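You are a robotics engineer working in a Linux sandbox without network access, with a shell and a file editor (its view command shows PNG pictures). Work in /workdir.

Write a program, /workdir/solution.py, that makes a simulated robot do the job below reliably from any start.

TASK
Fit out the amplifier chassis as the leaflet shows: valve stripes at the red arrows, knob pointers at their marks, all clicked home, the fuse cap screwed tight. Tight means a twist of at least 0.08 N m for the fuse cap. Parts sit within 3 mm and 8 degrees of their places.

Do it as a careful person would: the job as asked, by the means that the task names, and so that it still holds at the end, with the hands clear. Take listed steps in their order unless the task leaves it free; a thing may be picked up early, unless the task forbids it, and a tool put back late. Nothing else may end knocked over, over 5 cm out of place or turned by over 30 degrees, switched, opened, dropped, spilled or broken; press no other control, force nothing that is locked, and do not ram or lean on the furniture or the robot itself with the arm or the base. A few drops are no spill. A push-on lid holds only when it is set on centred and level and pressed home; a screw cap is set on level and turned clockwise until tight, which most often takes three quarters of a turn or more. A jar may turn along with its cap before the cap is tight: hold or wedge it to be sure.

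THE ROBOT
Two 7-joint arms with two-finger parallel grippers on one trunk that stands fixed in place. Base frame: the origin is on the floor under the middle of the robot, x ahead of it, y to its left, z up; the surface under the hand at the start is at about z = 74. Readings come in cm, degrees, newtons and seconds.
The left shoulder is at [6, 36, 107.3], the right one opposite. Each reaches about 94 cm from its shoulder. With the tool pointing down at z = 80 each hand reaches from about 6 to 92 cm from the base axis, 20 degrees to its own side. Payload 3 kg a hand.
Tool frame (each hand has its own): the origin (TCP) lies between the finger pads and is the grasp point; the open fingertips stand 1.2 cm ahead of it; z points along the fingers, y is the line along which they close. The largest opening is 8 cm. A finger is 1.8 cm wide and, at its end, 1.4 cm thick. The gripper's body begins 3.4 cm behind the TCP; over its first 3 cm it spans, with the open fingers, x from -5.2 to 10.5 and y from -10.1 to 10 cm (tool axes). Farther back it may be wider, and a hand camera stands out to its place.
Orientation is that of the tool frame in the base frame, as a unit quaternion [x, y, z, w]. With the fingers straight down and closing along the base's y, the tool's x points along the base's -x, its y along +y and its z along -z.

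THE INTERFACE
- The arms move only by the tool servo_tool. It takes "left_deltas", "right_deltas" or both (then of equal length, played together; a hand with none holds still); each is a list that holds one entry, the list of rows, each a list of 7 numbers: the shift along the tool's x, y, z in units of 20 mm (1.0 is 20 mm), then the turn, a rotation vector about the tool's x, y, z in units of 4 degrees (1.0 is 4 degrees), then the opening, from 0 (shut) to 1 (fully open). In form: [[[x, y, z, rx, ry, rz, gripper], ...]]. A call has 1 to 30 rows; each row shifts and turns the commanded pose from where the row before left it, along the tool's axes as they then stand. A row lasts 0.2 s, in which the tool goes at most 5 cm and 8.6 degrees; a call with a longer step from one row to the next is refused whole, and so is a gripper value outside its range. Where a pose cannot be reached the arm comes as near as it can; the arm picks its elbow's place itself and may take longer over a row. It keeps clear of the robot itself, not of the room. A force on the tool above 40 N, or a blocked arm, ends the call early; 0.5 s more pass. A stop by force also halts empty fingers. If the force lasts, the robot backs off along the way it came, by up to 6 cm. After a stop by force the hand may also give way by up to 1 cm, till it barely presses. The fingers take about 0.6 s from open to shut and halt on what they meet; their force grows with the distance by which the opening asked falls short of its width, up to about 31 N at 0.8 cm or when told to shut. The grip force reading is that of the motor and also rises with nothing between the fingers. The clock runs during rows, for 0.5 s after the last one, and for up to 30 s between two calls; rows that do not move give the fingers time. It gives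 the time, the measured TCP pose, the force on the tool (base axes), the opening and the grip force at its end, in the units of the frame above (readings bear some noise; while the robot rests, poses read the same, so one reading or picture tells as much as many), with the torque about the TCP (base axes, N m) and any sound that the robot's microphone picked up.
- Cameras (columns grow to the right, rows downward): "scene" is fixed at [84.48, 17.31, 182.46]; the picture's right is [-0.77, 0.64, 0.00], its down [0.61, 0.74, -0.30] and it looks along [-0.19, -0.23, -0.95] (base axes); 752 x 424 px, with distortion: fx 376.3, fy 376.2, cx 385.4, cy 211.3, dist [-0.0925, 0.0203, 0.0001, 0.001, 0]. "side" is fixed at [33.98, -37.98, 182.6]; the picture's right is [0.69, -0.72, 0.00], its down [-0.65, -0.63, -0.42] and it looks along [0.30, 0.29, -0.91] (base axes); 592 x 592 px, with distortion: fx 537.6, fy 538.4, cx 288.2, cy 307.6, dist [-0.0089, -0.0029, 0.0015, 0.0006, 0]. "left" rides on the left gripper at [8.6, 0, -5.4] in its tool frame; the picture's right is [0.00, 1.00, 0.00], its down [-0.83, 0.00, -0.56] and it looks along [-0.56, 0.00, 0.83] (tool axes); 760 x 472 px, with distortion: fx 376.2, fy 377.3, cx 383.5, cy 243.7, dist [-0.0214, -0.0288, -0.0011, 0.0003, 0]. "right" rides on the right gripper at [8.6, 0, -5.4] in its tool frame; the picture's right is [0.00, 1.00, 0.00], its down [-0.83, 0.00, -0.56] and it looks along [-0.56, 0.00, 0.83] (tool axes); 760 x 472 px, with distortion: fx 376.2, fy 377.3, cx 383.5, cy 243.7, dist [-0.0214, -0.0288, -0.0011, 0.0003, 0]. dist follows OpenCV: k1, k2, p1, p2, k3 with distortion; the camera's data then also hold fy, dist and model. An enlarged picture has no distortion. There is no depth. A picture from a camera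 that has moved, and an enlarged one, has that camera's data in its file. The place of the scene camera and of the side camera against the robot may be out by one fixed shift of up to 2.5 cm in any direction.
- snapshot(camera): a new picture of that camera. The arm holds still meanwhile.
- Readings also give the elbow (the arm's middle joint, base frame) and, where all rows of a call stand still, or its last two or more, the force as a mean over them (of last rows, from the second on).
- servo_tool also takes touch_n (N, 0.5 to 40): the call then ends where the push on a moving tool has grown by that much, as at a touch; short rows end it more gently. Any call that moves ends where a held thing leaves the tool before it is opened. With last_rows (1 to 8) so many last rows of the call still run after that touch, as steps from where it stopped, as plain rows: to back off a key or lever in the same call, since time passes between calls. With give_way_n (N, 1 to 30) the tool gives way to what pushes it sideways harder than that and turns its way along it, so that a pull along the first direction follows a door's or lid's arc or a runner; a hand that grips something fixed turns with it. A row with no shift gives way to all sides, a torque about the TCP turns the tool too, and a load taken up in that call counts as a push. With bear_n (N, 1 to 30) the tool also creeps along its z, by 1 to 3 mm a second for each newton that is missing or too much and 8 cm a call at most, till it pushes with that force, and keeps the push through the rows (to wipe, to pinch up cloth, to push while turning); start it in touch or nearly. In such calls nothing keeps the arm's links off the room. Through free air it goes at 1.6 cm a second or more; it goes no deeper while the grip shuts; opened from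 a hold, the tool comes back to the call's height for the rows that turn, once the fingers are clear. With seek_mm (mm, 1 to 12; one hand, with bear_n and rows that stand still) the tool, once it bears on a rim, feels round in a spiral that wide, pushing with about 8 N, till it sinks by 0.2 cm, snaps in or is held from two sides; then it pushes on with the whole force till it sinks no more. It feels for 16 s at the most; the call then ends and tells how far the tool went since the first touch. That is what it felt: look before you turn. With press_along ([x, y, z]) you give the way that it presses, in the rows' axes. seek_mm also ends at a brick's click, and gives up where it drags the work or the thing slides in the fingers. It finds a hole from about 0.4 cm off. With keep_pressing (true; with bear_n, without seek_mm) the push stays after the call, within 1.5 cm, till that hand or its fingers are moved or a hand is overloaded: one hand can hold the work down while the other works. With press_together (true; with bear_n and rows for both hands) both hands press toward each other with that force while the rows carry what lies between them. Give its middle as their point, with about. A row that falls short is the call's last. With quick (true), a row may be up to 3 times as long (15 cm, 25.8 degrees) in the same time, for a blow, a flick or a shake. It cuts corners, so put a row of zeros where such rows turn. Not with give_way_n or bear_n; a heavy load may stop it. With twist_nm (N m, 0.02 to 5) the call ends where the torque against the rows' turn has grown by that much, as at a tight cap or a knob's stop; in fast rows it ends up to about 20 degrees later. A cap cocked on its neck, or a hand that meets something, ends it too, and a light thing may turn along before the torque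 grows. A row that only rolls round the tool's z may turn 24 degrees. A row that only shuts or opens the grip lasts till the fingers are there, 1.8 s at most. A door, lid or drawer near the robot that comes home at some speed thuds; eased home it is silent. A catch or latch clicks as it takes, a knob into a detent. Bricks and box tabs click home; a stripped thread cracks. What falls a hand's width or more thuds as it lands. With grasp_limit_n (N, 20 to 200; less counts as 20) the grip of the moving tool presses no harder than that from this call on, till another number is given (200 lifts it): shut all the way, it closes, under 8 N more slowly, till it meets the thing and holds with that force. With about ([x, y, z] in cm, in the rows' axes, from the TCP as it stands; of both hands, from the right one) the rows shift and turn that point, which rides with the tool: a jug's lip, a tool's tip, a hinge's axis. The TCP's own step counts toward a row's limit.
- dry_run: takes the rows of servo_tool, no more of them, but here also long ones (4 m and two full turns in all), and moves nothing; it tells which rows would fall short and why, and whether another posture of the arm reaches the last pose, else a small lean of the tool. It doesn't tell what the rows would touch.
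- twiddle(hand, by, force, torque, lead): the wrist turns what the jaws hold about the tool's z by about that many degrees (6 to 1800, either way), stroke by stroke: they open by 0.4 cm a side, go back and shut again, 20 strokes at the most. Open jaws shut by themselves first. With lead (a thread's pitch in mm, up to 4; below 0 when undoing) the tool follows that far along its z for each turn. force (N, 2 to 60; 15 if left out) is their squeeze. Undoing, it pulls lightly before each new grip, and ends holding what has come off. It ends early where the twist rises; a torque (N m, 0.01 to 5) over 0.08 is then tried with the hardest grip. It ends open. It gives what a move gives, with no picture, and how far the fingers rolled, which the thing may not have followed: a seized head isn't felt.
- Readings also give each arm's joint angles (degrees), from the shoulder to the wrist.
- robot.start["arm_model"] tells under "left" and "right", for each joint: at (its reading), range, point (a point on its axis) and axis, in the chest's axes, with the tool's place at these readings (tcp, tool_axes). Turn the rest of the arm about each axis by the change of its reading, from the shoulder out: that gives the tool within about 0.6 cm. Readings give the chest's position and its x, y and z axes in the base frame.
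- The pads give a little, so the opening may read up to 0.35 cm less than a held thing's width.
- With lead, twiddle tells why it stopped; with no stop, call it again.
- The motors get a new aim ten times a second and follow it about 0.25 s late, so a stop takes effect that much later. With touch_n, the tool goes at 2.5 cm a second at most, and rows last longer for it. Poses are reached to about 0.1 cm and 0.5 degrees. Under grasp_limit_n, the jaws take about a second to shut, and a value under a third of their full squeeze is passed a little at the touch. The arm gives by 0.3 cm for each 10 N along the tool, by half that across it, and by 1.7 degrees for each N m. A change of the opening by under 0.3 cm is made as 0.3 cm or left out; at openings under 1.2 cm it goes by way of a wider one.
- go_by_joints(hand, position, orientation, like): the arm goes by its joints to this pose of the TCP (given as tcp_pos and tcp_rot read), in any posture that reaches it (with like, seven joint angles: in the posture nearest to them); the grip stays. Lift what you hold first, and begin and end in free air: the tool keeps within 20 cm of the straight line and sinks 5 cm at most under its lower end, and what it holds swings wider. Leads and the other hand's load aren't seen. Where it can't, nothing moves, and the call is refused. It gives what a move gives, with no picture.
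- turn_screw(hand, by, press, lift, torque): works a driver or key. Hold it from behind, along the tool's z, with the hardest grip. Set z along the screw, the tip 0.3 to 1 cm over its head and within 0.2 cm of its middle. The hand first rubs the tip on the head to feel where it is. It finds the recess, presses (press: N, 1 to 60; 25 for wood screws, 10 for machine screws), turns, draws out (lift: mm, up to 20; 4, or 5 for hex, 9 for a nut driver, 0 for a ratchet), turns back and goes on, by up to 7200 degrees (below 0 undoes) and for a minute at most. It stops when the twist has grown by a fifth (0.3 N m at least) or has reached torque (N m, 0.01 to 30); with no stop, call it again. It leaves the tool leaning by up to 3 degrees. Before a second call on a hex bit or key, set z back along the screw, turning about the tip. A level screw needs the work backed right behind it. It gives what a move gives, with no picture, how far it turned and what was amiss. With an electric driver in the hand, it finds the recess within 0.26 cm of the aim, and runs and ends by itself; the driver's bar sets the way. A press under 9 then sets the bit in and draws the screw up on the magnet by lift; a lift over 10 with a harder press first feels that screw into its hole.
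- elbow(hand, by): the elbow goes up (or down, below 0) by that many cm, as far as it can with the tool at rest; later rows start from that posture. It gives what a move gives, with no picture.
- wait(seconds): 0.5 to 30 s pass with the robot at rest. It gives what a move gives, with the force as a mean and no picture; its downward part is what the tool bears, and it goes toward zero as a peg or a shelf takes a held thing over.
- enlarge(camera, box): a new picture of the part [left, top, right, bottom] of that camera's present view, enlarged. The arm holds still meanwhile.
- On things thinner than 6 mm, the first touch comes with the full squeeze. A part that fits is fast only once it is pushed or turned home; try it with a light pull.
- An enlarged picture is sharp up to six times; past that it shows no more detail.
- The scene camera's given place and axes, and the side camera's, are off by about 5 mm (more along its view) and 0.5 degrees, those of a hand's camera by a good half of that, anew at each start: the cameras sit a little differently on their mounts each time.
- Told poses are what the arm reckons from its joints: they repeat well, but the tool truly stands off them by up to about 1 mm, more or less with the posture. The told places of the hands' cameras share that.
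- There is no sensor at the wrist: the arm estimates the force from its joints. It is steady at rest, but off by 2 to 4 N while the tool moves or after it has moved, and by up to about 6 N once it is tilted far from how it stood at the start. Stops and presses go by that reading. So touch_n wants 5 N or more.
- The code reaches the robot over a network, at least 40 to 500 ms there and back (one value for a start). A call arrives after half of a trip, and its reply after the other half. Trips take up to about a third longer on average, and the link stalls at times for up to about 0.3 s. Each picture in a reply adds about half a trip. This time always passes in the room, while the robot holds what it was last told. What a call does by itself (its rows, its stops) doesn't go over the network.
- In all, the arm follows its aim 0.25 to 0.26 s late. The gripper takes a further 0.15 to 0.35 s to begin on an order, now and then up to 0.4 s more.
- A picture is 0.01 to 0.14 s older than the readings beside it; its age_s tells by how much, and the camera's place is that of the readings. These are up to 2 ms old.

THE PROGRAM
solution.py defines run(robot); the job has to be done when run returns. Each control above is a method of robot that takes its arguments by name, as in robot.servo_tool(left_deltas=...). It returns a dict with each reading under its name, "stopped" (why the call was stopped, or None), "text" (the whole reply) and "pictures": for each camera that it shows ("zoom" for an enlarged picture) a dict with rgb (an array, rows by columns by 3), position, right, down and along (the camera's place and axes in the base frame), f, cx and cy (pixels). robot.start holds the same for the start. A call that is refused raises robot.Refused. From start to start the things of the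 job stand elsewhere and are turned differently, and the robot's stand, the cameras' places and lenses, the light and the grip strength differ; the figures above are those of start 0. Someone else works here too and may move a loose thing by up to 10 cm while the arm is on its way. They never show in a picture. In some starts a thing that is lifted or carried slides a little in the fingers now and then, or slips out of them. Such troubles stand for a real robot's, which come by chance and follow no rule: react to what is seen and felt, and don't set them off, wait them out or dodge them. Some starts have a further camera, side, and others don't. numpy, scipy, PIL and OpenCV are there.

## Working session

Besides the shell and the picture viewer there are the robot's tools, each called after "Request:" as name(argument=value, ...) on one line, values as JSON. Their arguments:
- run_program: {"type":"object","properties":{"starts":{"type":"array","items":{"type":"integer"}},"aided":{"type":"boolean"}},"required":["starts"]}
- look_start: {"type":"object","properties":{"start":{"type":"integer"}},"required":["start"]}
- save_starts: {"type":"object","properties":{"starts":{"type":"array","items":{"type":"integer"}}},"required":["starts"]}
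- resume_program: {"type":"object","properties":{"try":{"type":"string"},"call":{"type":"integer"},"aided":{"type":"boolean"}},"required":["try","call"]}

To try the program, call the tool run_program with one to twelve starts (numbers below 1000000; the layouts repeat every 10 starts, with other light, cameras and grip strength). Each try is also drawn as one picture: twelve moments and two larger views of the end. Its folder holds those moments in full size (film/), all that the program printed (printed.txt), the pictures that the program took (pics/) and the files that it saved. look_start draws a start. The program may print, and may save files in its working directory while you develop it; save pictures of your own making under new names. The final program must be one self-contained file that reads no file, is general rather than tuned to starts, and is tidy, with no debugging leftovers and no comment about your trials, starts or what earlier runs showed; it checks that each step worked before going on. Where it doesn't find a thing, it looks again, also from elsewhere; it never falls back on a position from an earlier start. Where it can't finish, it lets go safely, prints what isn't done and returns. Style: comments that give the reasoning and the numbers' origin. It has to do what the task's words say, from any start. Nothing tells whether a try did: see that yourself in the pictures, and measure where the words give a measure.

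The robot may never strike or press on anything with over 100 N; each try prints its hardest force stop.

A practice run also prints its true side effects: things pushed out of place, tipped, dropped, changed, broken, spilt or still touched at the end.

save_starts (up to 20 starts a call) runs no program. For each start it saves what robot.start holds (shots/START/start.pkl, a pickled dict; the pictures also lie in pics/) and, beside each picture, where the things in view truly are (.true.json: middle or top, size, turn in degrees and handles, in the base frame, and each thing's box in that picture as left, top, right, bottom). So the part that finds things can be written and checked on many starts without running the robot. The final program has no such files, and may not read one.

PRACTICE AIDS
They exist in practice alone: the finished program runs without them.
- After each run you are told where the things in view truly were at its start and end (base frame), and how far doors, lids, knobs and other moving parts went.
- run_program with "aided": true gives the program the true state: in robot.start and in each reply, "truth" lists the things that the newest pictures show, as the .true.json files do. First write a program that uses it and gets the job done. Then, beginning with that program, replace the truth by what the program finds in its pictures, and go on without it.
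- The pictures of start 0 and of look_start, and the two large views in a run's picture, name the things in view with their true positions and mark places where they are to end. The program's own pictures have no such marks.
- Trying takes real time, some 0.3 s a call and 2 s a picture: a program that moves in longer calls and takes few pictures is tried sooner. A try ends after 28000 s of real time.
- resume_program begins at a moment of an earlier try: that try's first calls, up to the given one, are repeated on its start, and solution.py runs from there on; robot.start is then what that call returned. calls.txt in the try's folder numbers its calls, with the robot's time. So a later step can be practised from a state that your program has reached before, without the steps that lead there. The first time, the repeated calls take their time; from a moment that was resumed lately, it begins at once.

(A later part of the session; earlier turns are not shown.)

```bash
cd /workdir && cat dev/replay.py && cat dev/x_vantage.py
```

```text
"""offline replay of a run's set-up and first survey from its pictures"""
exec(open('/workdir/dev/runpics.py').read())
np.set_printoptions(precision=2,suppress=True,linewidth=200)
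LENS=frame(np.transpose([[0,1,0],[-0.829,0,-0.5592],[-0.5592,0,0.829]]),[8.6,0,-5.4])
def mkview(p,arm,z=76.5,opening=8.0):
    told=frame(np.transpose([p[k] for k in ('right','down','along')]),p['position']); arm.tool=told@np.linalg.inv(LENS)
    d=told[:3,:3]@[(380-p['cx'])/p['f'],(236-p['cy'])/p['f'],1]; target=place_of(told)+(z-told[2,3])/d[2]*d
    v=View(p,arm,target); v.target=target
    for finger in np.split(fingers(opening+0.1),2): v.hide(carry(v.tool,finger*[1.15,1,1]+0.1*UP))
    return v
def replay(run,x,y):
    Z=zooms(run); ns=sorted(Z); arms=[FakeArm('left'),FakeArm('right')]
    for a in arms: a.load=None
    bench=Bench(frame(place=[x,y,79.3]))
    cal=[mkview(pic(Z[n]),arms[k//4],79.3) for k,n in enumerate(ns[1:9])]
    for v in cal: bench.mask(v)
    bench.move_chassis(calibrate(cal,bench.chassis,arms,0.002))
    views,wide=[],[]
    for k,n in enumerate(ns[9:39]):
        p=pic(Z[n]); side=mkview(pic(Z[ns[9+15*(k//15)+1]]),arms[0]).target[1]<y
        v=mkview(p,arms[int(side)],75.5); v.n=n; (wide if k%15==14 else views).append(v)
    bench.find_furniture(views+wide)
    return bench,arms,views,Z
def describe(bench,views=None):
    for p in bench.parts: print('  ',p.kind.name,p.place,f'tilt {p.tilt:.0f}/{bearing(axis_of(p.pose)):.0f}',getattr(p,'score',''))
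if __name__=='__main__' and len(sys.argv)>3:
    bench,arms,views,Z=replay(sys.argv[1],float(sys.argv[2]),float(sys.argv[3]))
    _claim=Bench.claim
    def claim(self,views,wanted,guesses,least):
        print('claim',least,{k.name:[(place_of(p).round(1).tolist(),round(float(s),2)) for p,s in zip(g,agreement(views,k.shape,g))] for k,g in guesses.items() if k is CAN and k in wanted})
        r=_claim(self,views,wanted,guesses,least); print('  ->',[p.kind.name for p in r]); return r
    Bench.claim=claim
    t=time.time(); bench.find_anew([v.copy() for v in views],place_of(bench.chassis)+[-4,0,0],(27,55)); print(time.time()-t); describe(bench)
    print(bench.leaflet)

def experiment(robot):
    job = LAST['job'] = Job(robot)
    job.set_up()
    lists = []
    for _ in range(3):
        job.bench.parts = []
        job.survey()
        lists.append(job.bench.parts)
        print('SURVEY', len(job.bench.parts), 'holders', len(job.bench.holders), 'leaflet', job.bench.leaflet is not None and job.bench.leaflet[0], 'bare', job.bench.bare.sum(), 'mat', (job.bench.ground > job.bench.table + 0.1).sum(),
              'unlike first:', [(p.kind.name, p.place) for p in job.bench.parts if min((norm(p.place - q.place) for q in lists[0] if q.kind is p.kind), default=9) > 0.6])
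```

```bash
cd /workdir && cat src/10_base.py src/20_shapes.py src/25_things.py
```

```text
"""Fit out the valve amplifier chassis.

Lengths are in cm, angles in degrees, forces in N.  A pose is a 4 x 4 matrix in the base frame.
"""
import contextlib
import copy
import itertools
import re
from dataclasses import dataclass
from functools import cached_property, lru_cache

import cv2
import numpy as np
from scipy import linalg, ndimage, sparse
from scipy.spatial.transform import Rotation

# ---------------------------------------------------------------------------------------------
# Geometry (most helpers take stacks of vectors or poses as well as single ones)
# ---------------------------------------------------------------------------------------------

UP = np.array([0.0, 0.0, 1.0])
DOWN = np.diag([-1.0, 1.0, -1.0])  # tool axes with the fingers down, closing along the base's y
CELL = 0.2                         # side of a cell of the height maps
CORNER = np.array([10.0, -90.0])   # they cover all that the hands can reach on the table
MAP_SIZE = (550, 900)


def norm(v):
    return np.linalg.norm(v, axis=-1)


def unit(v):
    return v / np.maximum(norm(v), 1e-9)[..., None]


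def dot(a, b):
    return np.sum(a * b, axis=-1)


def wrap(degrees):
    return (degrees + 180.0) % 360.0 - 180.0


def heading(degrees):
    """The level unit vector at this angle from the base's x."""
    angle = np.radians(degrees)
    return np.stack([np.cos(angle), np.sin(angle), np.zeros_like(angle)], axis=-1)


def bearing(v):
    return np.degrees(np.arctan2(v[..., 1], v[..., 0]))


def angle_between(a, b):
    return np.degrees(np.arccos(np.clip(dot(unit(a), unit(b)), -1.0, 1.0)))


def turn(vector):
    """The rotation matrix of a rotation vector in degrees."""
    vector = np.asarray(vector, float)
    matrices = Rotation.from_rotvec(vector.reshape(-1, 3), degrees=True).as_matrix()
    return matrices.reshape(vector.shape + (3,))


def yawed(degrees):
    return turn(np.multiply.outer(degrees, UP))


def swing(a, b):
    """The rotation vector of the shortest turn from direction a to direction b."""
    axis = np.cross(a, b) + [1e-7, 0.0, 0.0]  # opposite directions need some axis too
    return unit(axis) * angle_between(a, b)[..., None]


def frame(axes=np.eye(3), place=np.zeros(3)):
    axes, place = np.asarray(axes, float), np.asarray(place, float)
    pose = np.zeros(np.broadcast_shapes(axes.shape[:-2], place.shape[:-1]) + (4, 4))
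    pose[..., :3, :3], pose[..., :3, 3], pose[..., 3, 3] = axes, place, 1.0
    return pose


def place_of(pose):
    return pose[..., :3, 3]


def axis_of(pose):
    return pose[..., :3, 2]


def shifted(pose, by):
    return frame(pose[..., :3, :3], place_of(pose) + by)


def carry(pose, points):
    """Points given in a pose's own frame, in the frame that the pose is given in."""
    return np.asarray(points) @ np.swapaxes(pose[..., :3, :3], -1, -2) + place_of(pose)[..., None, :]


def grid(*axes):
    return np.stack(np.meshgrid(*axes, indexing="ij"), axis=-1).reshape(-1, len(axes)).astype(float)


def corners(x, y, z):
    return grid(x, y, z)


def cells_of(points):
    index = np.rint((points[..., :2] - CORNER) / CELL).astype(int)
    return np.clip(index[..., 0], 0, MAP_SIZE[0] - 1), np.clip(index[..., 1], 0, MAP_SIZE[1] - 1)


# ---------------------------------------------------------------------------------------------
# Shapes.  Each one tells which edges and which coloured patches an eye at a given place sees.
# ---------------------------------------------------------------------------------------------

# Colours as (hue, its tolerance, least and most saturation, least and most lightness).  Hue and
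# saturation are the angle and length of (log R/G, log B/G) after white balance; lightness is the
# log of the brightness over that of the surroundings.  The limits hold nine tenths of each paint.
PAINTS = {"red": (0, 22, 0.35, 9, -9, 9), "orange": (-43, 20, 0.45, 9, -9, 9), "yellow": (-80, 15, 0.4, 9, -9, 9),
          "green": (-150, 25, 0.35, 9, -9, 9), "blue": (130, 17, 0.36, 9, -9, 9), "mat": (143, 18, 0.14, 0.4, -9, 9),
          "wood": (-57, 16, 0.24, 0.55, -9, 9), "grey": (0, 999, -9, 0.25, -9, 9), "dark": (0, 999, -9, 0.5, -9, -0.3),
          "cream": (0, 999, -9, 0.18, 0.2, 9), "mirror": (0, 999, -9, 0.42, -9, 9)}
COLOURS = list(PAINTS)


def circle(x, y, z, radius, count=16):
    """Points on a level circle, each with the direction of the edge there."""
    angles = (np.arange(count) + 0.5) * 360.0 / count
    return np.c_[[x, y, z] + radius * heading(angles), heading(angles + 90.0)]


def line(a, b, count=12):
    a, b = np.asarray(a, float), np.asarray(b, float)
    shares = (np.arange(count)[:, None] + 0.5) / count
    return np.c_[a + shares * (b - a), np.tile(unit(b - a), (count, 1))]


def rectangle(x, y, z, spacing=1.0):
    loop = [(x[0], y[0], z), (x[1], y[0], z), (x[1], y[1], z), (x[0], y[1], z)]
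    return np.concatenate([line(a, b, max(3, int(norm(np.subtract(a, b)) / spacing)))
                           for a, b in zip(loop, loop[1:] + loop[:1])])


class Flat:
    """A thing whose edges stay where they are for any eye above it."""
    sinks = False

    def __init__(self, edges, paint=()):
        self.wire = np.concatenate(edges)
        self.length = 2 * norm(self.wire[:, :3]).max()
        self.colours = np.array([COLOURS.index(colour) for colour, spots in paint for _ in spots], int)
        self.spots = np.array([spot for _, spots in paint for spot in spots], float).reshape(-1, 3)

    def edges(self, eyes):
        wire = np.broadcast_to(self.wire, (len(eyes),) + self.wire.shape)
        return wire[..., :3], wire[..., 3:], np.ones(wire.shape[:2])

    def patches(self, eyes):
        spots = np.broadcast_to(self.spots, (len(eyes),) + self.spots.shape)
        return spots, self.colours, np.ones(spots.shape[:2])


class Turned:
    """A body of revolution.  Its frame is at its middle, with z towards the end that goes up.

    Heights are given from its foot.  solids and glass: (from, to, radius) of opaque and of clear
    cylinders; rings: (height, radius) of visible circles; dome: (height, radius) of the base of a
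    round top; paint: (colour, from, to, radius) of a wall, or of a face where from equals to.
    One that sinks is partly hidden by the hole or clamp that it stands in.
    """

    def __init__(self, length, solids, rings, paint, glass=(), dome=None, sinks=False):
        self.length, self.dome, self.sinks = length, dome, sinks
        self.solids = list(solids)
        if dome:  # the cylinder inside the dome stands for it where it hides things
            self.solids.append((dome[0], (dome[0] + length) / 2, 0.86 * dome[1]))
        self.walls = np.array([(z, r, min(1.0, (z1 - z0) / 2.0)) for z0, z1, r in [*solids, *glass]
                               for z in np.linspace(z0, z1, 2 * int(3 + z1 - z0) + 1)[1::2]])
        self.rings = np.concatenate([circle(0, 0, z, r) for z, r in rings])
        spots = []
        for colour, z0, z1, r in paint:
            if z0 == z1:
                outward = UP if z0 > length / 2 else -UP
                spots += [(COLOURS.index(colour), *(r * side + z0 * UP), *outward, r * r)
                          for side in heading(np.array([45.0, 135.0, 225.0, 315.0]))]
            else:
                spots += [(COLOURS.index(colour), *(r * side + z * UP), *side, r * (z1 - z0) / 4)
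                          for side in heading(np.array([-45.0, 0.0, 45.0])) for z in np.linspace(z0, z1, 7)[1::2]]
        self.spots = np.array(spots)

    def _facing(self, eyes):
        """Work in a frame at the foot that is spun so that the eye lies over its +x."""
        eye = np.c_[norm(eyes[:, :2]), np.zeros(len(eyes)), eyes[:, 2] + self.length / 2]
        return eye[:, None], frame(yawed(bearing(eyes)), -UP * self.length / 2)

    def _in_sight(self, points, eye):
        """False where the line from a point to the eye runs through one of the solids."""
        ray = eye - points
        rise = np.where(np.abs(ray[..., 2]) < 1e-6, 1e-6, ray[..., 2])
        nearest = -dot(points[..., :2], ray[..., :2]) / np.maximum(dot(ray[..., :2], ray[..., :2]), 1e-9)
        clear = np.ones(ray.shape[:-1], bool)
        for z0, z1, radius in self.solids:
            a, b = (z0 + 0.02 - points[..., 2]) / rise, (z1 - 0.02 - points[..., 2]) / rise
            enter, leave = np.maximum(np.minimum(a, b), 0.0), np.maximum(a, b)
            share = np.clip(nearest, enter, np.maximum(enter, leave))[..., None]
            clear &= (leave <= enter) | (norm((points + share * ray)[..., :2]) > radius - 0.02)
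        return clear

    def edges(self, eyes):
        eye, spun = self._facing(eyes)
        z, r, share = self.walls.T
        grazing = np.degrees(np.arccos(np.minimum(r / np.maximum(eye[..., 0], 1e-6), 1.0)))
        foreshortened = share * unit(eye)[..., 0] * (grazing > 0)
        pieces = [(r[:, None] * heading(side * grazing) + np.outer(z, UP), UP, foreshortened) for side in (-1, 1)]
        pieces.append((self.rings[:, :3], self.rings[:, 3:], np.ones((len(eyes), len(self.rings)))))
        if self.dome:
            # Squeezed along z the dome is part of a unit sphere, whose outline is a circle.
            base, radius = self.dome
            stretch = np.array([radius, radius, self.length - base])
            sight = (eye - base * UP) / stretch
            far = norm(sight)[..., None]
            side = np.array([0.0, 1.0, 0.0])
            over = np.cross(sight / far, side)
            cos, sin = heading(np.linspace(20.0, 160.0, 8)).T[:2, :, None]
            rim = sight / far ** 2 + np.sqrt(1 - far ** -2.0) * (cos * side + sin * over)
            pieces.append((rim * stretch + base * UP, unit((cos * over - sin * side) * stretch), rim[..., 2] > 0))
        points, tangents = (np.concatenate([np.broadcast_to(p[k], p[2].shape + (3,)) for p in pieces], 1) for k in (0, 1))
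        weights = np.concatenate([p[2] for p in pieces], 1) * self._in_sight(points, eye)
        return carry(spun, points), tangents @ np.swapaxes(spun[:, :3, :3], 1, 2), weights

    def patches(self, eyes):
        eye, spun = self._facing(eyes)
        points, outward, area = self.spots[:, 1:4], self.spots[:, 4:7], self.spots[:, 7]
        weights = area * np.maximum(dot(unit(eye - points), outward), 0.0) * self._in_sight(points, eye)
        return carry(spun, points), self.spots[:, 0].astype(int), weights


# ---------------------------------------------------------------------------------------------
# The things of the job.  Their sizes were measured in close pictures from the hands' cameras.
# ---------------------------------------------------------------------------------------------

@dataclass(eq=False)
class Kind:
    name: str
    shape: Turned
    body: tuple              # (from, to, radius) of the stretches of its hull, from the foot up
    stations: tuple          # heights on its axis at which the fingers may take it
    sunk: float = 0.0        # how deep its foot lies under the top of the holder that it comes in
    mark: str = ""           # "stripe" or "pointer"; that lies on the +x side of the part's frame
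    ink: int = 1             # 1 for a light mark, -1 for a dark one
    stands: bool = True      # whether it can stand on its foot
    topsy: bool = False      # and on its head

    @property
    def length(self):
        return self.shape.length

    @property
    def radius(self):
        return max(radius for _, _, radius in self.body)

    @cached_property
    def skin(self):
        """Points all over its hull, closer together than the cells of a height map."""
        hoops = [(z, radius) for z0, z1, radius in self.body for z in np.linspace(z0, z1, 2 + int((z1 - z0) / 0.12))]
        hoops += [(z, r) for z0, z1, radius in self.body for z in (z0, z1) for r in np.arange(0.0, radius, 0.12)]
        return np.concatenate([circle(0, 0, z - self.length / 2, radius, 80)[:, :3] for z, radius in hoops])

    def foot(self, pose):
        return place_of(pose) - self.length / 2 * axis_of(pose)

    def hull(self, pose):
        """Points on hoops around it."""
        rims = [circle(0, 0, z - self.length / 2, radius, 12)[:, :3]
                for z0, z1, radius in self.body for z in np.linspace(z0, z1, 2 + int((z1 - z0) / 1.5))]
        return carry(pose, np.concatenate(rims))


def large_valve(name, length, colour):
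    low, high = 3.1 + np.multiply([0.197, 0.745], length - 3.1)  # the mica discs at the ends of its anode
    dome = length - 0.58
    shape = Turned(length, solids=[(1.21, 3.09, 1.58), (low, high, 0.86)], glass=[(3.14, dome, 1.36)], dome=(dome, 1.36),
                   rings=[(1.21, 1.58), (3.09, 1.58), (3.14, 1.36), (low, 1.25), (high, 1.25), (dome, 1.36)],
                   paint=[(colour, 1.21, 3.09, 1.58)])
    return Kind(name, shape, ((0.0, 1.2, 1.0), (1.2, 3.1, 1.58), (3.1, length, 1.38)),
                stations=(length - 1.5, length - 2.5, length / 2, 2.1), sunk=1.15, mark="stripe")


def knob(name, colour, length=1.8, radius=1.13, bore=0.35, **more):
    shape = Turned(length, solids=[(0.0, length - 0.45, radius), (length - 0.45, length - 0.03, radius - 0.04)],
                   rings=[(0.0, bore), (0.0, radius), (length - 0.45, radius), (length - 0.03, radius - 0.04)],
                   paint=[(colour, length, length, 0.7), (colour.replace("cream", "grey"), 0.0, length - 0.2, radius)])
    return Kind(name, shape, ((0.0, length, radius),), stations=(length - 0.7, length - 0.3), topsy=True, **more)


OUTPUT_VALVE = large_valve("output valve", 9.3, "dark")
RECTIFIER = large_valve("rectifier valve", 7.7, "orange")
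SMALL_VALVE = Kind("small valve",
                   Turned(5.7, solids=[(1.75, 4.46, 0.62)], glass=[(0.7, 5.3, 0.96)], dome=(5.3, 0.96),
                          rings=[(1.75, 0.9), (4.46, 0.9), (5.3, 0.96)], paint=[("mirror", 1.9, 4.3, 0.62)]),
                   ((0.0, 0.7, 0.6), (0.7, 5.7, 0.98)), stations=(4.5, 3.7, 2.9), sunk=0.7)
CAN = Kind("screening can",
           Turned(6.5, solids=[(0.0, 6.5, 1.38)], paint=[("mirror", 0.5, 6.0, 1.38), ("mirror", 6.5, 6.5, 0.95)],
                  rings=[(0.0, 1.38), (0.0, 1.17), (6.17, 1.38), (6.5, 1.37), (6.5, 0.49)]),
           ((0.0, 6.5, 1.39),), stations=(5.3, 4.3, 3.3), topsy=True)
CAPACITOR = Kind("filter capacitor",
                 Turned(5.8, solids=[(0.06, 5.55, 1.74)], sinks=True, paint=[("blue", 0.3, 4.4, 1.74), ("yellow", 4.8, 5.0, 1.74)],
                        rings=[(0.06, 1.74), (4.64, 1.74), (5.15, 1.74), (5.55, 1.74), (5.8, 1.35)]),
                 ((0.0, 5.8, 1.75),), stations=(4.6, 3.8, 2.9), topsy=True)
FUSE = Kind("fuse",
            Turned(3.2, solids=[(0.0, 0.5, 0.3), (2.7, 3.2, 0.3)], glass=[(0.5, 2.7, 0.28)], sinks=True,
                   rings=[(z, 0.3) for z in (0.0, 0.5, 2.7, 3.2)], paint=[("mirror", 0.0, 0.5, 0.3), ("mirror", 2.7, 3.2, 0.3)]),
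            ((0.0, 3.2, 0.3),), stations=(3.0,), sunk=1.2, stands=False)
FUSE_CAP = knob("fuse cap", "dark", length=2.15, radius=1.17, bore=0.8)
KNOBS = [knob(f"{name} knob", colour, mark="pointer", ink=ink) for name, colour, ink in
         [("red", "red", 1), ("blue", "blue", 1), ("green", "green", 1), ("yellow", "yellow", -1), ("white", "cream", -1)]]


@dataclass(eq=False)
class Seat:
    kind: Kind
    spot: tuple              # on the chassis' top, in the chassis' frame
    mouth: float             # height over the top at which the part's foot first meets something
    depth: float             # height of its foot over the top when it is home
    entered: float           # a light push leaves it under this height over its home only if it is past all rims
    facing: float = None     # where its mark has to point, from the chassis' x
    clicks: bool = True
    lean: float = 5.5        # how far it may lean there

    def pose(self, chassis, foot=None, spin=None):
        """The part's pose when home, or with its foot at another height or with another spin."""
        height = (self.depth if foot is None else foot) + self.kind.length / 2
        return chassis @ frame(yawed((self.facing or 0.0) if spin is None else spin), [*self.spot, height])


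# The chassis' frame is at the middle of its top, with x from the knobs to the large valves.
LARGE_SOCKETS = [(5.6, 12.5), (5.6, 6.0), (5.6, -0.5)]
SMALL_SOCKETS = [(-1.8, 12.5), (-1.8, 6.5), (-1.8, 0.5)]
CLAMPS = [(-1.8, -5.8), (-1.8, -12.4)]
SHAFTS = [(-7.3, 13.0 - 5.3 * k) for k in range(5)]
HOLDER = (-7.6, -13.5)
FITTINGS = [(LARGE_SOCKETS, 1.75, 1.25), (SMALL_SOCKETS, 1.15, 0.85), (CLAMPS, 2.15, 1.5), (SHAFTS, 0.5, 1.45),
            ([HOLDER], 0.8, 2.2)]  # with their radii and heights
TRANSFORMER = ((2.8, 10.0), (-15.0, -6.5), (0.0, 6.1))

# The leaflet's steps, in its order.  Stripes face the arrows in front of the sockets; the knobs'
# marks lie behind them.  The heights were felt with the parts; a valve's pins bind as high up as
# its socket's rim, so that only the firm push tells whether they have entered.
SEATS = [*(Seat(kind, spot, 1.24, 0.35, 1.3, 180.0) for kind, spot in zip((OUTPUT_VALVE, OUTPUT_VALVE, RECTIFIER), LARGE_SOCKETS)),
         *(Seat(SMALL_VALVE, spot, 0.84, 0.35, 1.0, lean=2.5) for spot in SMALL_SOCKETS),  # or the can won't go over it
         *(Seat(CAN, spot, 6.05, 0.15, 0.45) for spot in SMALL_SOCKETS),
         *(Seat(CAPACITOR, spot, 1.5, 0.1, 1.28) for spot in CLAMPS),
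         Seat(FUSE, HOLDER, 2.2, 0.1, 1.2, clicks=False, lean=12.0), Seat(FUSE_CAP, HOLDER, 3.3, 1.52, 0.58, clicks=False, lean=12.0),
         *(Seat(kind, spot, 1.42, 0.4, 0.5, 0.0) for kind, spot in zip(KNOBS, SHAFTS))]

CHASSIS = Flat([*(circle(*spot, 0.07, r) for spot in SHAFTS for r in (1.569, 1.248)),
                *(circle(*spot, 1.31, r) for spot in LARGE_SOCKETS for r in (1.686, 0.957)),
                *(circle(*spot, 0.91, r) for spot in SMALL_SOCKETS for r in (1.109, 0.647)),
                *(circle(*spot, 1.56, r) for spot in CLAMPS for r in (2.084, 1.847)),
                line((-5.14, -15, 0.07), (-5.14, 15, 0.07), 20)])
CHASSIS_OUTLINE = Flat([rectangle((-10, 10), (-16, 16), 0.0), line((-5.14, -15, 0), (-5.14, 15, 0), 30),
                        *(circle(*spot, 0.0, 1.4, 8) for spot in SHAFTS),
                        *(circle(*spot, 1.24, 0.96, 8) for spot in LARGE_SOCKETS),
                        *(circle(*spot, 1.49, 1.85, 12) for spot in CLAMPS)])
CHASSIS_HEIGHT, MAT_HEIGHT = 4.5, 0.8


@dataclass(eq=False)
class Holder:
    """A wooden block with holes, in which parts come.  Its frame is at the middle of its top."""
    width: float
    length: float
    height: float
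    holes: tuple
    bore: float
    takes: tuple

    @cached_property
    def shape(self):
        x, y = self.width / 2, self.length / 2
        spots = grid([0.5 - x, x - 0.5], np.linspace(0.5 - y, y - 0.5, 8), [0.0])
        return Flat([rectangle((-x, x), (-y, y), 0.0, 0.5)], [("wood", spots)])


HOLDERS = [Holder(5.4, 21.0, 1.4, (-7.0, 0.0, 7.0), 1.1, (OUTPUT_VALVE, RECTIFIER)),
           Holder(5.0, 21.0, 1.2, (-7.0, 0.0, 7.0), 0.7, (SMALL_VALVE,)),
           Holder(3.6, 3.6, 1.2, (0.0,), 0.4, (FUSE,))]

# An A3 sheet that leans back by 30 degrees; its frame is on the table under the middle of its foot.
LEAFLET_CORNERS = np.array([(0.0, -21.0, 1.0), (0.0, 21.0, 1.0), (14.85, 21.0, 26.7), (14.85, -21.0, 26.7)])
LEAFLET = Flat([line(a, b, 30) for a, b in zip(LEAFLET_CORNERS, np.roll(LEAFLET_CORNERS, 1, 0))])
```

```bash
cd /workdir && cat src/40_bench.py
```

```text
# ---------------------------------------------------------------------------------------------
# The bench: what stands where, as the pictures show it
# ---------------------------------------------------------------------------------------------

SURE = 0.45                              # score from which a shape counts as seen


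@dataclass(eq=False)
class Part:
    kind: Kind
    pose: np.ndarray = None
    seat: Seat = None        # where it is fitted
    fast: bool = False       # whether it has clicked home there, or is screwed tight
    marked: bool = False     # whether the pose's spin is that of its stripe or pointer

    @property
    def place(self):
        return place_of(self.pose)

    @property
    def tilt(self):
        return float(angle_between(axis_of(self.pose), UP))

    @property
    def hides(self):
        """On its holder the cap is black on black, and better felt than seen."""
        return self.kind is FUSE_CAP and self.seat is not None


def raise_to(heights, outline, top):
    """Raise a height map to top inside the convex hull of the outline's points."""
    mask = np.zeros(MAP_SIZE, np.uint8)
    hull = cv2.convexHull(np.rint((outline[:, 1::-1] - CORNER[::-1]) / CELL * 16).astype(np.int32))
    cv2.fillConvexPoly(mask, hull, 1, shift=4)
    np.maximum(heights, top, out=heights, where=mask > 0, casting="unsafe")


def raise_over(heights, kind, pose):
    """Raise a height map to the upper side of a part."""
    points = carry(pose, kind.skin)
    np.maximum.at(heights, cells_of(points), points[:, 2].astype(np.float32))


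def crosses(point, eye, box):
    """Whether the line of sight to a point passes through an upright box, or close by it."""
    outline = cv2.convexHull(box[:, :2].astype(np.float32))
    return any(z < box[:, 2].max() + 1.5 and cv2.pointPolygonTest(outline, (x, y), True) > -1.5 for x, y, z in np.linspace(point, eye, 20))


def search(views, shape, poses, spots, step, keep, axis=2, floor=None):
    """The best poses of a shape from a coarse search; the poses are tried at and around each spot.

    With a height map as floor, places under it are left out.
    """
    offsets = grid(np.arange(-3, 4), np.arange(-3, 4), [0]) * step
    found, scores = [], []
    for spot in spots:
        near = [view for view in views if view.covers(frame(place=spot), shape)]
        table = sweep(near, shape, shifted(poses, spot), offsets)
        if floor is not None:
            table *= spot[2] + poses[:, 2, 3:] > floor[cells_of(spot + offsets)]
        which, where = np.unravel_index(np.argsort(-table, axis=None)[:60], table.shape)
        found.append(shifted(poses[which], spot + offsets[where]))
        scores.append(table[which, where])
    found, scores = np.concatenate(found), np.concatenate(scores)
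    return found[distinct(found, scores, keep, 1.7 * step, axis=axis)]


def best_fit(views, shape, guesses, prior, reaches, tolerance=0.12):
    """The pose that fits best after refining each guess, and its score."""
    poses = refine(views, shape, guesses, prior, reaches)
    scores = agreement(views, shape, poses, tolerance)
    return poses[scores.argmax()], scores.max()


def polish(views, kind, pose):
    """Refine from many starts around a pose, whose spin is kept: a part may lean, or a shadow may have caught the fit."""
    scatter = np.random.default_rng(0).normal(size=(24, 6)) * np.r_[0.25, 0.25, 0.3, np.radians([13.0, 13.0, 9.0])]
    scatter[0] = 0.0
    axes, before = pose[:3, :3], 0.3
    for share in (1.0, -1.0, 0.7, -0.7, 0.5):
        pose, score = best_fit(views, kind.shape, moved(pose, share * scatter), doubt(0.5, 20.0), (0.35, 0.25, 0.15, 0.12))
        if score < before + 0.015:
            break
        before = score
    return frame(turn(swing(axes[:, 2], axis_of(pose))) @ axes, place_of(pose))


def pointer_skew(view, kind, pose):
    """The angle from a pose's x to a knob's pointer within 45 degrees of it, or None.

    Glare can turn the bar from light to dark, so it is told by its two edges: opposite slopes about 0.24 cm apart.
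    """
    angles = np.arange(-45.0, 45.1, 1.0)
    points = carry(pose @ frame(yawed(angles)), grid(np.linspace(0.0, 1.0, 11), np.linspace(-0.6, 0.6, 61), [kind.length / 2]))
    profiles = np.log(sample(view.rgb, view.project(points)) + 20.0).reshape(len(angles), 11, 61, 3).mean(1)
    slopes = profiles[:, 2:] - profiles[:, :-2]
    bars = np.max([-dot(slopes[:, apart:], slopes[:, :-apart]).min(1) for apart in range(9, 16)], axis=0)
    if bars.max() < 0.04 or angle_between(axis_of(pose), place_of(view.camera) - place_of(pose)) > 70.0:
        return None
    peak = np.maximum(bars - 0.7 * bars.max(), 0.0) * (np.abs(angles - angles[bars.argmax()]) < 10.0)
    return peak @ angles / peak.sum()


def read_mark(views, kind, pose):
    """The pose spun so that its x points at the stripe or pointer, or None if that doesn't show."""
    angles = np.arange(0.0, 360.0, 2.0)
    if kind.mark == "pointer":  # (height, radius, share of the axis in the face's normal) of hoops that cross the mark
        hoops, aside = [(kind.length, radius, 1.0) for radius in (0.5, 0.65, 0.8, 0.92)], 0.24
    else:
        hoops, aside = [(z, 1.6, 0.0) for z in (1.6, 1.95, 2.3, 2.65, 2.95)], 0.4
    total, count = np.zeros((2, len(angles)))
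    for view in views:
        own = refine([view], kind.shape, pose[None], doubt(0.1, 0.5, pose[:3, :3]), (0.25, 0.15, 0.1))[0]
        # A white mark is bright in all three colours, a black one dark in all.
        ink = kind.ink * np.log((view.rgb.min(2) if kind.ink > 0 else view.rgb.max(2)) + np.float32(20))
        for z, radius, share in hoops:
            points = carry(own, radius * heading(angles) + (z - kind.length / 2) * UP)
            normals = (share * UP + (1 - share) * heading(angles)) @ own[:3, :3].T
            weight = np.clip(5 * dot(normals, unit(place_of(view.camera) - points)) - 0.5, 0.0, 1.0) * view.shows(points)
            values, step = sample(ink, view.project(points)), int(np.degrees(aside / radius) / 2)
            total += weight * np.minimum(values - np.maximum(np.roll(values, step), np.roll(values, -step)), 0.8).clip(-0.1)
            count += weight
    ridge = ndimage.gaussian_filter1d(total / (count + 1.5), 2.0, mode="wrap")
    if ridge.max() < 0.2:
        return None
    peak = np.maximum(ridge - 0.4 * ridge.max(), 0.0) * (np.abs(wrap(angles - angles[ridge.argmax()])) < 20)
    pose = pose @ frame(yawed(bearing(peak @ heading(angles))))
    if kind.mark == "stripe":
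        return pose
    skews = [skew for view in views if (skew := pointer_skew(view, kind, pose)) is not None and abs(skew) < 12.0]
    return pose @ frame(yawed(np.median(skews))) if skews else None


def find_chassis(views, middle):
    """The chassis' rough pose from wide pictures of the table around a point on it, or None."""
    spots = middle + grid(np.arange(-21, 22, 7), np.arange(-35, 36, 7), [MAT_HEIGHT + CHASSIS_HEIGHT])
    guesses = search(views, CHASSIS_OUTLINE, frame(yawed(np.arange(0.0, 360.0, 5.0))), spots, 1.0, 6, axis=0)
    pose, score = best_fit(views, CHASSIS_OUTLINE, guesses, doubt((2, 2, 1), (0.002, 0.002, 5)), (1.2, 0.8, 0.5, 0.3), 0.25)
    return pose if score > SURE + 0.1 else None


def sight_chassis(view, chassis):
    """The chassis' pose as one close picture has it, or None if it isn't about where it is thought to be."""
    wire = CHASSIS.wire[view.shows(carry(chassis, CHASSIS.wire[:, :3]))]
    if len(wire) < 30:  # too little of it shows to tell
        return chassis
    # What shows is fitted about its own middle.  Its rings come in pairs 0.3 cm apart, so the fit has to begin within half of that.
    middle = wire[:, :3].mean(0)
    starts = shifted(chassis @ frame(place=middle), grid(*[np.linspace(-0.5, 0.5, 6)] * 2, [0.0]))
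    pose, score = best_fit([view], Flat([wire - [*middle, 0.0, 0.0, 0.0]]), starts, doubt((0.3, 0.3, 0.04), (0.002, 0.002, 0.5)),
                           (0.2, 0.15, 0.12, 0.12, 0.1, 0.1), 0.08)
    return pose @ frame(place=-middle) if score > SURE else None


def fit_held(view, kind, guess):
    """The pose of a part in the fingers.

    One picture tells little about its depth, so the guess counts for much; but it may have slid down or been pushed up.
    """
    slides = np.r_[0.0, np.linspace(-0.9, 1.8, 10)]
    poses = refine([view], kind.shape, shifted(guess, np.outer(slides, -UP)), doubt((0.04, 0.1, 0.04), 0.4, view.tool[:3, :3]), (0.2, 0.12, 0.08))
    scores = agreement([view], kind.shape, poses)
    return poses[scores.argmax() if scores.max() > max(scores[0], SURE) + 0.15 else 0]


def adjoint(pose, about):
    """Turns a small move of a pose, in its own axes, into the same move about a point, in the base's."""
    matrix = np.kron(np.eye(2), pose[:3, :3])
    matrix[:3, 3:] = np.cross(pose[:3, :3].T, about - place_of(pose)).T
    return matrix


def calibrate(views, chassis, arms, height_doubt):
    """Fit the chassis' pose together with how these arms' cameras sit on their mounts, and each one's white."""
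    for arm in arms:
        arm.mount = np.eye(4)
    total = np.zeros(6 + 6 * len(arms))
    prior = linalg.block_diag(doubt((5.0, 5.0, height_doubt), (0.002, 0.002, 10.0)), *[doubt((0.25, 0.25, 0.5), 0.3)] * len(arms))
    slop = np.linalg.inv(doubt(0.06, 0.08))  # the tool stands off its told pose anew in each picture
    for reach in (1.0, 0.7, 0.5, 0.35, 0.25, 0.15, 0.12, 0.12):
        matrix, vector = prior.copy(), -prior @ total
        for view in views:
            own, pull = (a[0] for a in view.pulls(CHASSIS, chassis[None], reach))
            lever = adjoint(view.tool, place_of(chassis))
            soft = np.linalg.inv(np.eye(6) + own @ lever @ slop @ lever.T)
            chain = np.hstack([np.eye(6)] + [-adjoint(view.camera, place_of(chassis)) * (arm is view.arm) for arm in arms])
            matrix += chain.T @ soft @ own @ chain
            vector += chain.T @ soft @ pull
        step = np.linalg.solve(matrix, vector)
        total += step
        chassis = moved(chassis, step[:6])
        for arm, change in zip(arms, step[6:].reshape(-1, 6)):
            arm.mount = arm.mount @ moved(np.eye(4), change)
    bare = carry(chassis, grid([-4.5, 1.5], np.arange(-2, 15, 2), [0]))  # plain grey metal
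    for arm in arms:
        rgb = np.concatenate([sample(v.rgb, v.project(bare))[v.shows(bare)] for v in views if v.arm is arm]) + 1.0
        rgb = rgb[rgb.max(1) <= max(245, np.median(rgb.max(1)))]
        arm.white = np.median(rgb / rgb[:, 1:2], axis=0)
    return chassis


def rests(kind):
    """The ways in which a part can rest on a level top at the origin."""
    lying = heading(np.arange(0.0, 360.0, 12.0 if kind.length > 3.0 else 30.0))
    axes = np.array([*[UP] * kind.stands, *[-UP] * kind.topsy, *lying])
    return frame(turn(swing(UP, axes)), np.outer(np.where(axes[:, 2] == 0, kind.radius, kind.length / 2), UP))


def leans(kind):
    """The ways in which a part can lean on something with its foot near the origin, as it may after a fall."""
    axes = turn(np.concatenate([tilt * heading(np.arange(0.0, 360.0, 24.0)) for tilt in (25.0, 45.0, 65.0)]))
    return frame(axes, np.outer(kind.length / 2 * axes[:, 2, 2] + 0.3 * kind.radius, UP))


class Bench:
    def __init__(self, chassis):
        self.chassis = chassis
        self.ground = np.full(MAP_SIZE, self.table, np.float32)  # the table and the mat on it
        self.fixed = self.ground.copy()                          # with the leaflet and the cloth
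        self.bare = np.zeros(MAP_SIZE, bool)                     # where a part may be put down
        self.holders, self.leaflet, self.parts = [], None, []
        self.failures = []                                       # poses of the tool at which a grasp went wrong

    # ---- the fixed things

    @property
    def table(self):
        return self.chassis[2, 3] - CHASSIS_HEIGHT - MAT_HEIGHT

    def move_chassis(self, pose):
        for part in self.parts:
            if part.seat:
                part.pose = pose @ np.linalg.inv(self.chassis) @ part.pose
        self.chassis = pose

    def plan_view(self, views, colour, height):
        """The share of a colour at each cell of the maps, over all the pictures that show it."""
        points = np.c_[CORNER + CELL * grid(range(0, MAP_SIZE[0], 2), range(0, MAP_SIZE[1], 2)), np.full(np.prod(MAP_SIZE) // 4, height)]
        total, count = np.zeros((2, len(points)), np.float32)
        for view in views:
            seen = view.shows(points)
            total[seen] += sample(view.paints[COLOURS.index(colour)].astype(np.float32), view.project(points[seen]) / 2)
            count += seen
        return np.kron((total / np.maximum(count, 1)).reshape(np.array(MAP_SIZE) // 2), np.ones((2, 2), np.float32))

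    @staticmethod
    def blobs(mask, least):
        """The cells of each patch in a mask that covers at least that many square cm."""
        mask = cv2.morphologyEx(mask.astype(np.uint8), cv2.MORPH_OPEN, np.ones((5, 5), np.uint8))
        count, labels, stats, _ = cv2.connectedComponentsWithStats(mask)
        return [np.argwhere(labels == k) for k in range(1, count) if stats[k, cv2.CC_STAT_AREA] * CELL ** 2 >= least]

    def find_furniture(self, views):
        top = self.table + MAT_HEIGHT
        self.ground[:] = self.table
        mat = np.concatenate(self.blobs(self.plan_view(views, "mat", top) > 0.5, 60.0) + [np.zeros((0, 2), int)])
        outline = carry(self.chassis, corners((-10, 10), (-16, 16), [-CHASSIS_HEIGHT]))
        middle, size, angle = cv2.minAreaRect(np.concatenate([CORNER + CELL * mat, outline[:, :2]]).astype(np.float32))
        x, y = np.outer(size, [-0.5, 0.5])
        pose = refine(views, Flat([rectangle(x, y, 0.0)]), frame(yawed(angle), [[*middle, top]]), doubt((1, 1, 0.02), (0.01, 0.01, 1)))[0]
        raise_to(self.ground, carry(pose, corners(x, y, [0.0])), top)
        self.fixed = self.ground.copy()

        spots = place_of(self.chassis) * [1, 1, 0] + grid(np.arange(7, 29, 7), np.arange(-49, 50, 7), [self.table])
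        guesses = search(views, LEAFLET, frame(yawed(np.arange(-30.0, 31.0, 3.0))), spots, 1.0, 12, axis=0)
        pose, score = best_fit(views, LEAFLET, guesses, doubt((2, 2, 0.3), (0.1, 1, 3)), (1.2, 0.8, 0.5, 0.3), 0.3)
        if score > SURE:
            self.leaflet = carry(pose, LEAFLET_CORNERS)
            for share in np.linspace(0.0, 1.0, 30):  # steps over the sheet, and its prop behind it
                foot = self.leaflet[:2] + max(share - 0.04, -0.02) * (self.leaflet[:1:-1] - self.leaflet[:2])
                raise_to(self.fixed, np.r_[foot, self.leaflet[2:] + 8.0 * pose[:3, 0]], np.interp(share, [0, 1], self.leaflet[1:3, 2]))
        views = self.without_chassis(views)

        for cloth in self.blobs(self.plan_view(views, "yellow", self.table + 1.0) > 0.4, 25.0):
            mask = np.zeros(MAP_SIZE, np.uint8)
            mask[tuple(cloth.T)] = 1
            inward = CELL * cv2.distanceTransform(cv2.morphologyEx(mask, cv2.MORPH_CLOSE, np.ones((15, 15))), cv2.DIST_L2, 3)
            self.fixed = np.maximum(self.fixed, self.table + np.minimum(0.8 * inward, 4.5))  # its folds pile up inwards
        self.bare = self.plan_view(views, "mat", top) + self.plan_view(views, "grey", self.table) * (1 - self.plan_view(views, "dark", self.table)) > 0.6
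        self.find_holders(views)

    def find_holders(self, views):
        mat = self.table + MAT_HEIGHT
        self.holders, left, fits = [], list(HOLDERS), []
        wood = cv2.morphologyEx(self.plan_view(views, "wood", mat + HOLDERS[-1].height), cv2.MORPH_CLOSE, np.ones((7, 7)))
        for blob in self.blobs(wood > 0.4, 4.0):
            for holder in HOLDERS:
                spot = np.r_[CORNER + CELL * blob.mean(0), mat + holder.height]
                guesses = search(views, holder.shape, frame(yawed(np.arange(0.0, 180.0, 4.0))), [spot], 0.7, 4, axis=0)
                fits.append((*best_fit(views, holder.shape, guesses, doubt((1, 1, 0.02), (0.01, 0.01, 5)), (0.5, 0.3, 0.2, 0.12)), holder))
        for pose, score, holder in sorted(fits, key=lambda fit: -fit[1]):
            if score > SURE and holder in left and all(norm(place_of(pose) - place_of(other)) > 4.0 for _, other in self.holders):
                self.holders.append((holder, pose))
                left.remove(holder)

    def without_chassis(self, views):
        views = [view.copy() for view in views]
        for view in views:
            view.hide(carry(self.chassis, corners((-10.1, 10.1), (-16.1, 16.1), [0.0])))
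            view.hide(carry(self.chassis, corners(*TRANSFORMER)))
        return views

    def mask(self, view, part=None):
        """Strike from a picture what stands in front of a part, or of the chassis' top."""
        eye = place_of(view.camera)
        view.floor = self.supports(fittings=True)
        limit = norm((part.place - eye)[:2]) if part and not view.arm.load else np.inf
        for other in self.parts:
            if other is not part and norm((other.place - eye)[:2]) < limit - 0.5:
                view.hide(other.kind.hull(other.pose))
        for box in (corners(*TRANSFORMER), corners((-10, 10), (-16, 16), (-CHASSIS_HEIGHT, 0.0))):
            box = carry(self.chassis, box)
            if not part or view.arm.load:
                view.hide(box)
                break
            if part.place[2] < box[:, 2].max() and crosses(part.place, eye, box):
                view.hide(box)

    def supports(self, fittings=False):
        """Heights of the level tops that a part can lie on, and if asked of all else on the chassis."""
        heights = self.ground.copy()
        for holder, pose in self.holders:
            raise_to(heights, carry(pose, corners((-0.5, 0.5), (-0.5, 0.5), [0]) * [holder.width, holder.length, 0]), pose[2, 3])
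        raise_to(heights, carry(self.chassis, corners((-10, 10), (-16, 16), [0])), self.chassis[2, 3])
        if fittings:
            raise_to(heights, carry(self.chassis, corners(*TRANSFORMER)), self.chassis[2, 3] + TRANSFORMER[2][1])
            for spots, radius, height in FITTINGS:
                for spot in spots:
                    raise_to(heights, carry(self.chassis, circle(*spot, 0.0, radius)[:, :3]), self.chassis[2, 3] + height)
        return heights

    def holes(self, kind):
        """The poses of a part of this kind in each hole that takes it."""
        return [pose @ frame(place=[0.0, y, kind.length / 2 - kind.sunk])
                for holder, pose in self.holders if kind in holder.takes for y in holder.holes]

    # ---- the loose parts

    def busy_spots(self, views, middle, span, on_chassis):
        """Points on a grid, at each height of support there, with the edges and colours seen near them."""
        supports = self.supports()
        spots = middle * [1, 1, 0] + grid(*(np.arange(-s, s + 0.1, 4.2) for s in span), [0])
        patch = grid(np.linspace(-2.7, 2.7, 10), np.linspace(-2.7, 2.7, 10), [0])
        spots = np.array([spot + level * UP for spot in spots for level in np.unique(supports[cells_of(spot + 0.8 * patch)])
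                          if self.fixed[cells_of(spot + patch)].min() < level + 2.0 and (level > self.table + 4.0) == on_chassis]).reshape(-1, 3)
        points = spots[:, None] + patch + 1.2 * UP
        total, count = np.zeros((len(spots), 1 + len(COLOURS))), np.zeros((len(spots), 1))
        for view in views:
            seen = view.shows(points)
            pixels = view.project(points) / 2
            # A part shows edges in many directions; the rim of the mat or of a rack in few.
            maps = [np.sort(view.layers[:8], axis=0)[4], *view.layers[8:]]
            total += np.transpose([((sample(layer, pixels) > 128) * seen).sum(1) for layer in maps])
            count += seen.sum(1, keepdims=True)
        return spots, total / (count + 30)

    def possible(self, kind, poses, itself=None):
        """False for poses in which a part would hang in the air, or be inside its support or another part."""
        supports, hull = self.supports(), kind.hull(poses)
        borne = (hull[..., 2] - supports[cells_of(hull)]).min(-1) < 0.7
        under = np.maximum(supports, self.fixed)
        for other in self.parts:
            if other is not itself and (kind, other.kind) != (CAN, SMALL_VALVE):
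                raise_over(under, other.kind, other.pose)
        return borne & (place_of(poses)[:, 2] > under[cells_of(place_of(poses))] + 0.5 * min(kind.radius, 0.4))

    def settle(self, views, kind, pose):
        """The nearest pose at rest on a level top, in a hole or on a seat, unless the pictures speak against it."""
        hull = kind.hull(pose)
        level = min(np.unique(self.supports()[cells_of(hull)]), key=lambda height: abs(height - hull[:, 2].min()))
        along = axis_of(pose)
        if abs(along[2]) > 0.7:
            rest = frame(turn(swing(along, UP * np.sign(along[2]))) @ pose[:3, :3], [*pose[:2, 3], level + kind.length / 2])
            homes = self.holes(kind) + [seat.pose(self.chassis) for seat in SEATS if seat.kind is kind]
            rest[:3, 3] = next((place_of(home) for home in homes if norm(place_of(home) - place_of(pose)) < 0.7), rest[:3, 3])
            prior = doubt((0.3, 0.3, 0.01), 0.1)
        else:
            rest = frame(turn(swing(along, along * [1, 1, 0])) @ pose[:3, :3], [*pose[:2, 3], level + kind.radius])
            prior = doubt((0.3, 0.3, 0.05), (1.5, 1.5, 10.0))
        if abs(rest[2, 3] - pose[2, 3]) > 0.5:
            return pose
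        rest = refine(views, kind.shape, rest[None], prior, (0.25, 0.15, 0.12, 0.12))[0]
        at_rest, free = agreement(views, kind.shape, np.array([rest, pose]))
        return rest if at_rest > free - 0.06 else pose

    def put(self, part, pose):
        """Note a part's pose, and with it the seat that the part is at, if any."""
        part.pose = pose
        part.seat = next((seat for seat in SEATS if seat.kind is part.kind and part.tilt < 15.0
                          and norm(place_of(seat.pose(self.chassis)) - part.place) < 0.9), None)
        part.fast = part.fast and part.seat is not None

    def find_anew(self, views, middle, span):
        """Find the loose parts in an area: in the holes and where they were, then anywhere at rest, then leaning."""
        def inside(pose):
            return np.all(np.abs(place_of(pose) - middle)[:2] < span)

        before, self.parts = self.parts, [part for part in self.parts if part.seat or not inside(part.pose)]
        wanted, floor = [seat.kind for seat in SEATS], self.supports(fittings=True)
        for part in self.parts:
            wanted.remove(part.kind)
        for view in views:
            view.floor = floor
            for part in self.parts:
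                view.hide(part.kind.hull(part.pose))
        around, likely = self.without_chassis(views), {}
        for kind in dict.fromkeys(wanted):
            if poses := list(filter(inside, self.holes(kind) + [part.pose for part in before if part.kind is kind])):
                poses = refine(around, kind.shape, np.array(poses), doubt(0.15, 2.0), (0.3, 0.2, 0.12))
                likely[kind] = poses[self.possible(kind, poses)]
        self.parts += self.claim(around, wanted, likely, SURE + 0.2)  # what is less clear has to hold its own against the search
        for ways, least in ((rests, SURE), (leans, SURE + 0.05)):
            while found := self.claim(around, wanted, self.guess(around, wanted, ways, middle, span, False, likely), least):
                self.parts += found  # once struck from the pictures, these no longer crowd out the guesses for the rest
            # The chassis' sockets and clamps look much like parts.
            self.parts += self.claim(views, wanted, self.guess(views, wanted, ways, middle, span, True, {}), least + 0.15)

    def guess(self, views, wanted, ways, middle, span, on_chassis, guesses):
        """Add to the guessed poses of each wanted kind by searching an area, on the chassis or around it."""
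        if not wanted:
            return guesses
        spots, evidence = self.busy_spots(views, middle, span, on_chassis)
        floor = np.maximum(self.supports(), self.fixed)
        for kind in dict.fromkeys(wanted):
            near = spots[(evidence[:, 0] > 0.03) & (evidence[:, 1 + int(kind.shape.spots[0, 0])] > 0.01)]
            if len(near):
                poses = search(views, kind.shape, ways(kind), near, 0.6, 15 + 15 * wanted.count(kind), floor=floor)
                poses = refine(views, kind.shape, poses, doubt((0.5, 0.5, 0.15), 10.0))
                poses = poses[self.possible(kind, poses)]
                scores = agreement(views, kind.shape, poses)
                best = [k for k in distinct(poses, scores, 2 + wanted.count(kind)) if scores[k] > 0.3]
                poses = np.reshape([polish(views, kind, poses[k]) for k in best], (-1, 4, 4))
                guesses[kind] = np.concatenate([poses[self.possible(kind, poses)], guesses.get(kind, poses[:0])])
        return guesses

    def claim(self, views, wanted, guesses, least):
        """Take the best guesses one by one off the wanted list; each is then struck from the pictures."""
        guesses = {kind: poses for kind, poses in guesses.items() if kind in wanted}
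        scores = {kind: np.append(agreement(views, kind.shape, poses), 0.0) for kind, poses in guesses.items()}
        found = []
        while kinds := [kind for kind in wanted if kind in scores and scores[kind].max() > least]:
            # A large shape that fits explains more of the pictures than a small one that fits as well.
            kind = max(kinds, key=lambda k: (scores[k].max() - 0.3) * np.sqrt(k.length * k.radius))
            part = Part(kind)
            self.put(part, self.settle(views, kind, guesses[kind][scores[kind].argmax()]))
            found.append(part)
            wanted.remove(kind)
            for view in views:
                view.hide(part.place + 1.1 * (kind.hull(part.pose) - part.place))
            for other, poses in guesses.items():
                gap = norm(place_of(poses) - part.place)
                scores[other][np.flatnonzero(gap < kind.radius)] = 0.0
                near = np.flatnonzero((gap < 12.0) & (scores[other][:-1] > 0.7 * least))
                scores[other][near] = agreement(views, other.shape, poses[near])
        return found
```

```bash
cd /workdir && export OMP_NUM_THREADS=1 && timeout 550 python3 dev/replay.py 036_start18 71.5 -6 2>&1 | tail -50
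```

```text
claim 0.65 {}
  -> ['rectifier valve', 'output valve', 'output valve', 'small valve', 'small valve', 'fuse']
claim 0.45 {'screening can': [([81.4, -43.0, 77.9], 0.85), ([83.0, -29.0, 76.2], 0.82), ([83.0, -29.2, 76.1], 0.68), ([81.4, -43.0, 77.9], 0.64), ([81.1, 10.3, 75.1], 0.67)]}
  -> ['filter capacitor', 'screening can', 'filter capacitor', 'screening can', 'small valve', 'screening can', 'white knob', 'fuse cap', 'yellow knob', 'blue knob', 'red knob', 'green knob']
claim 0.45 {}
  -> []
claim 0.6 {}
  -> []
claim 0.5 {}
  -> []
claim 0.65 {}
  -> []
26.679237604141235
   rectifier valve [79.95 31.08 78.87] tilt 0/47 
   output valve [79.94 17.08 79.67] tilt 0/125 
   output valve [79.94 24.07 79.67] tilt 0/159 
   small valve [70.9  24.07 78.12] tilt 0/-45 
   small valve [70.92 31.07 78.12] tilt 0/97 
   fuse [ 70.91 -44.94  76.37] tilt 0/-155 
   filter capacitor [ 71.75 -25.57  76.53] tilt 90/-88 
   screening can [ 81.41 -42.94  78.04] tilt 0/54 
   filter capacitor [ 65.5  -30.22  76.53] tilt 90/102 
   screening can [ 83.   -28.96  76.19] tilt 90/91 
   small valve [71.2  11.73 75.77] tilt 90/163 
   screening can [81.1  10.31 75.12] tilt 89/-90 
   white knob [54.41 19.88 75.29] tilt 23/180 
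   fuse cap [ 64.42 -48.95  75.88] tilt 0/31 
   yellow knob [ 52.14 -31.37  74.9 ] tilt 0/-169 
   blue knob [60.23 15.78 75.7 ] tilt 0/154 
   red knob [ 64.22 -40.05  75.7 ] tilt 0/132 
   green knob [51.02 31.86 74.9 ] tilt 0/-76 
[[ 88.17 -58.91  74.63]
 [ 88.27 -16.91  74.51]
 [103.17 -16.88 100.18]
 [103.07 -58.88 100.3 ]]
```

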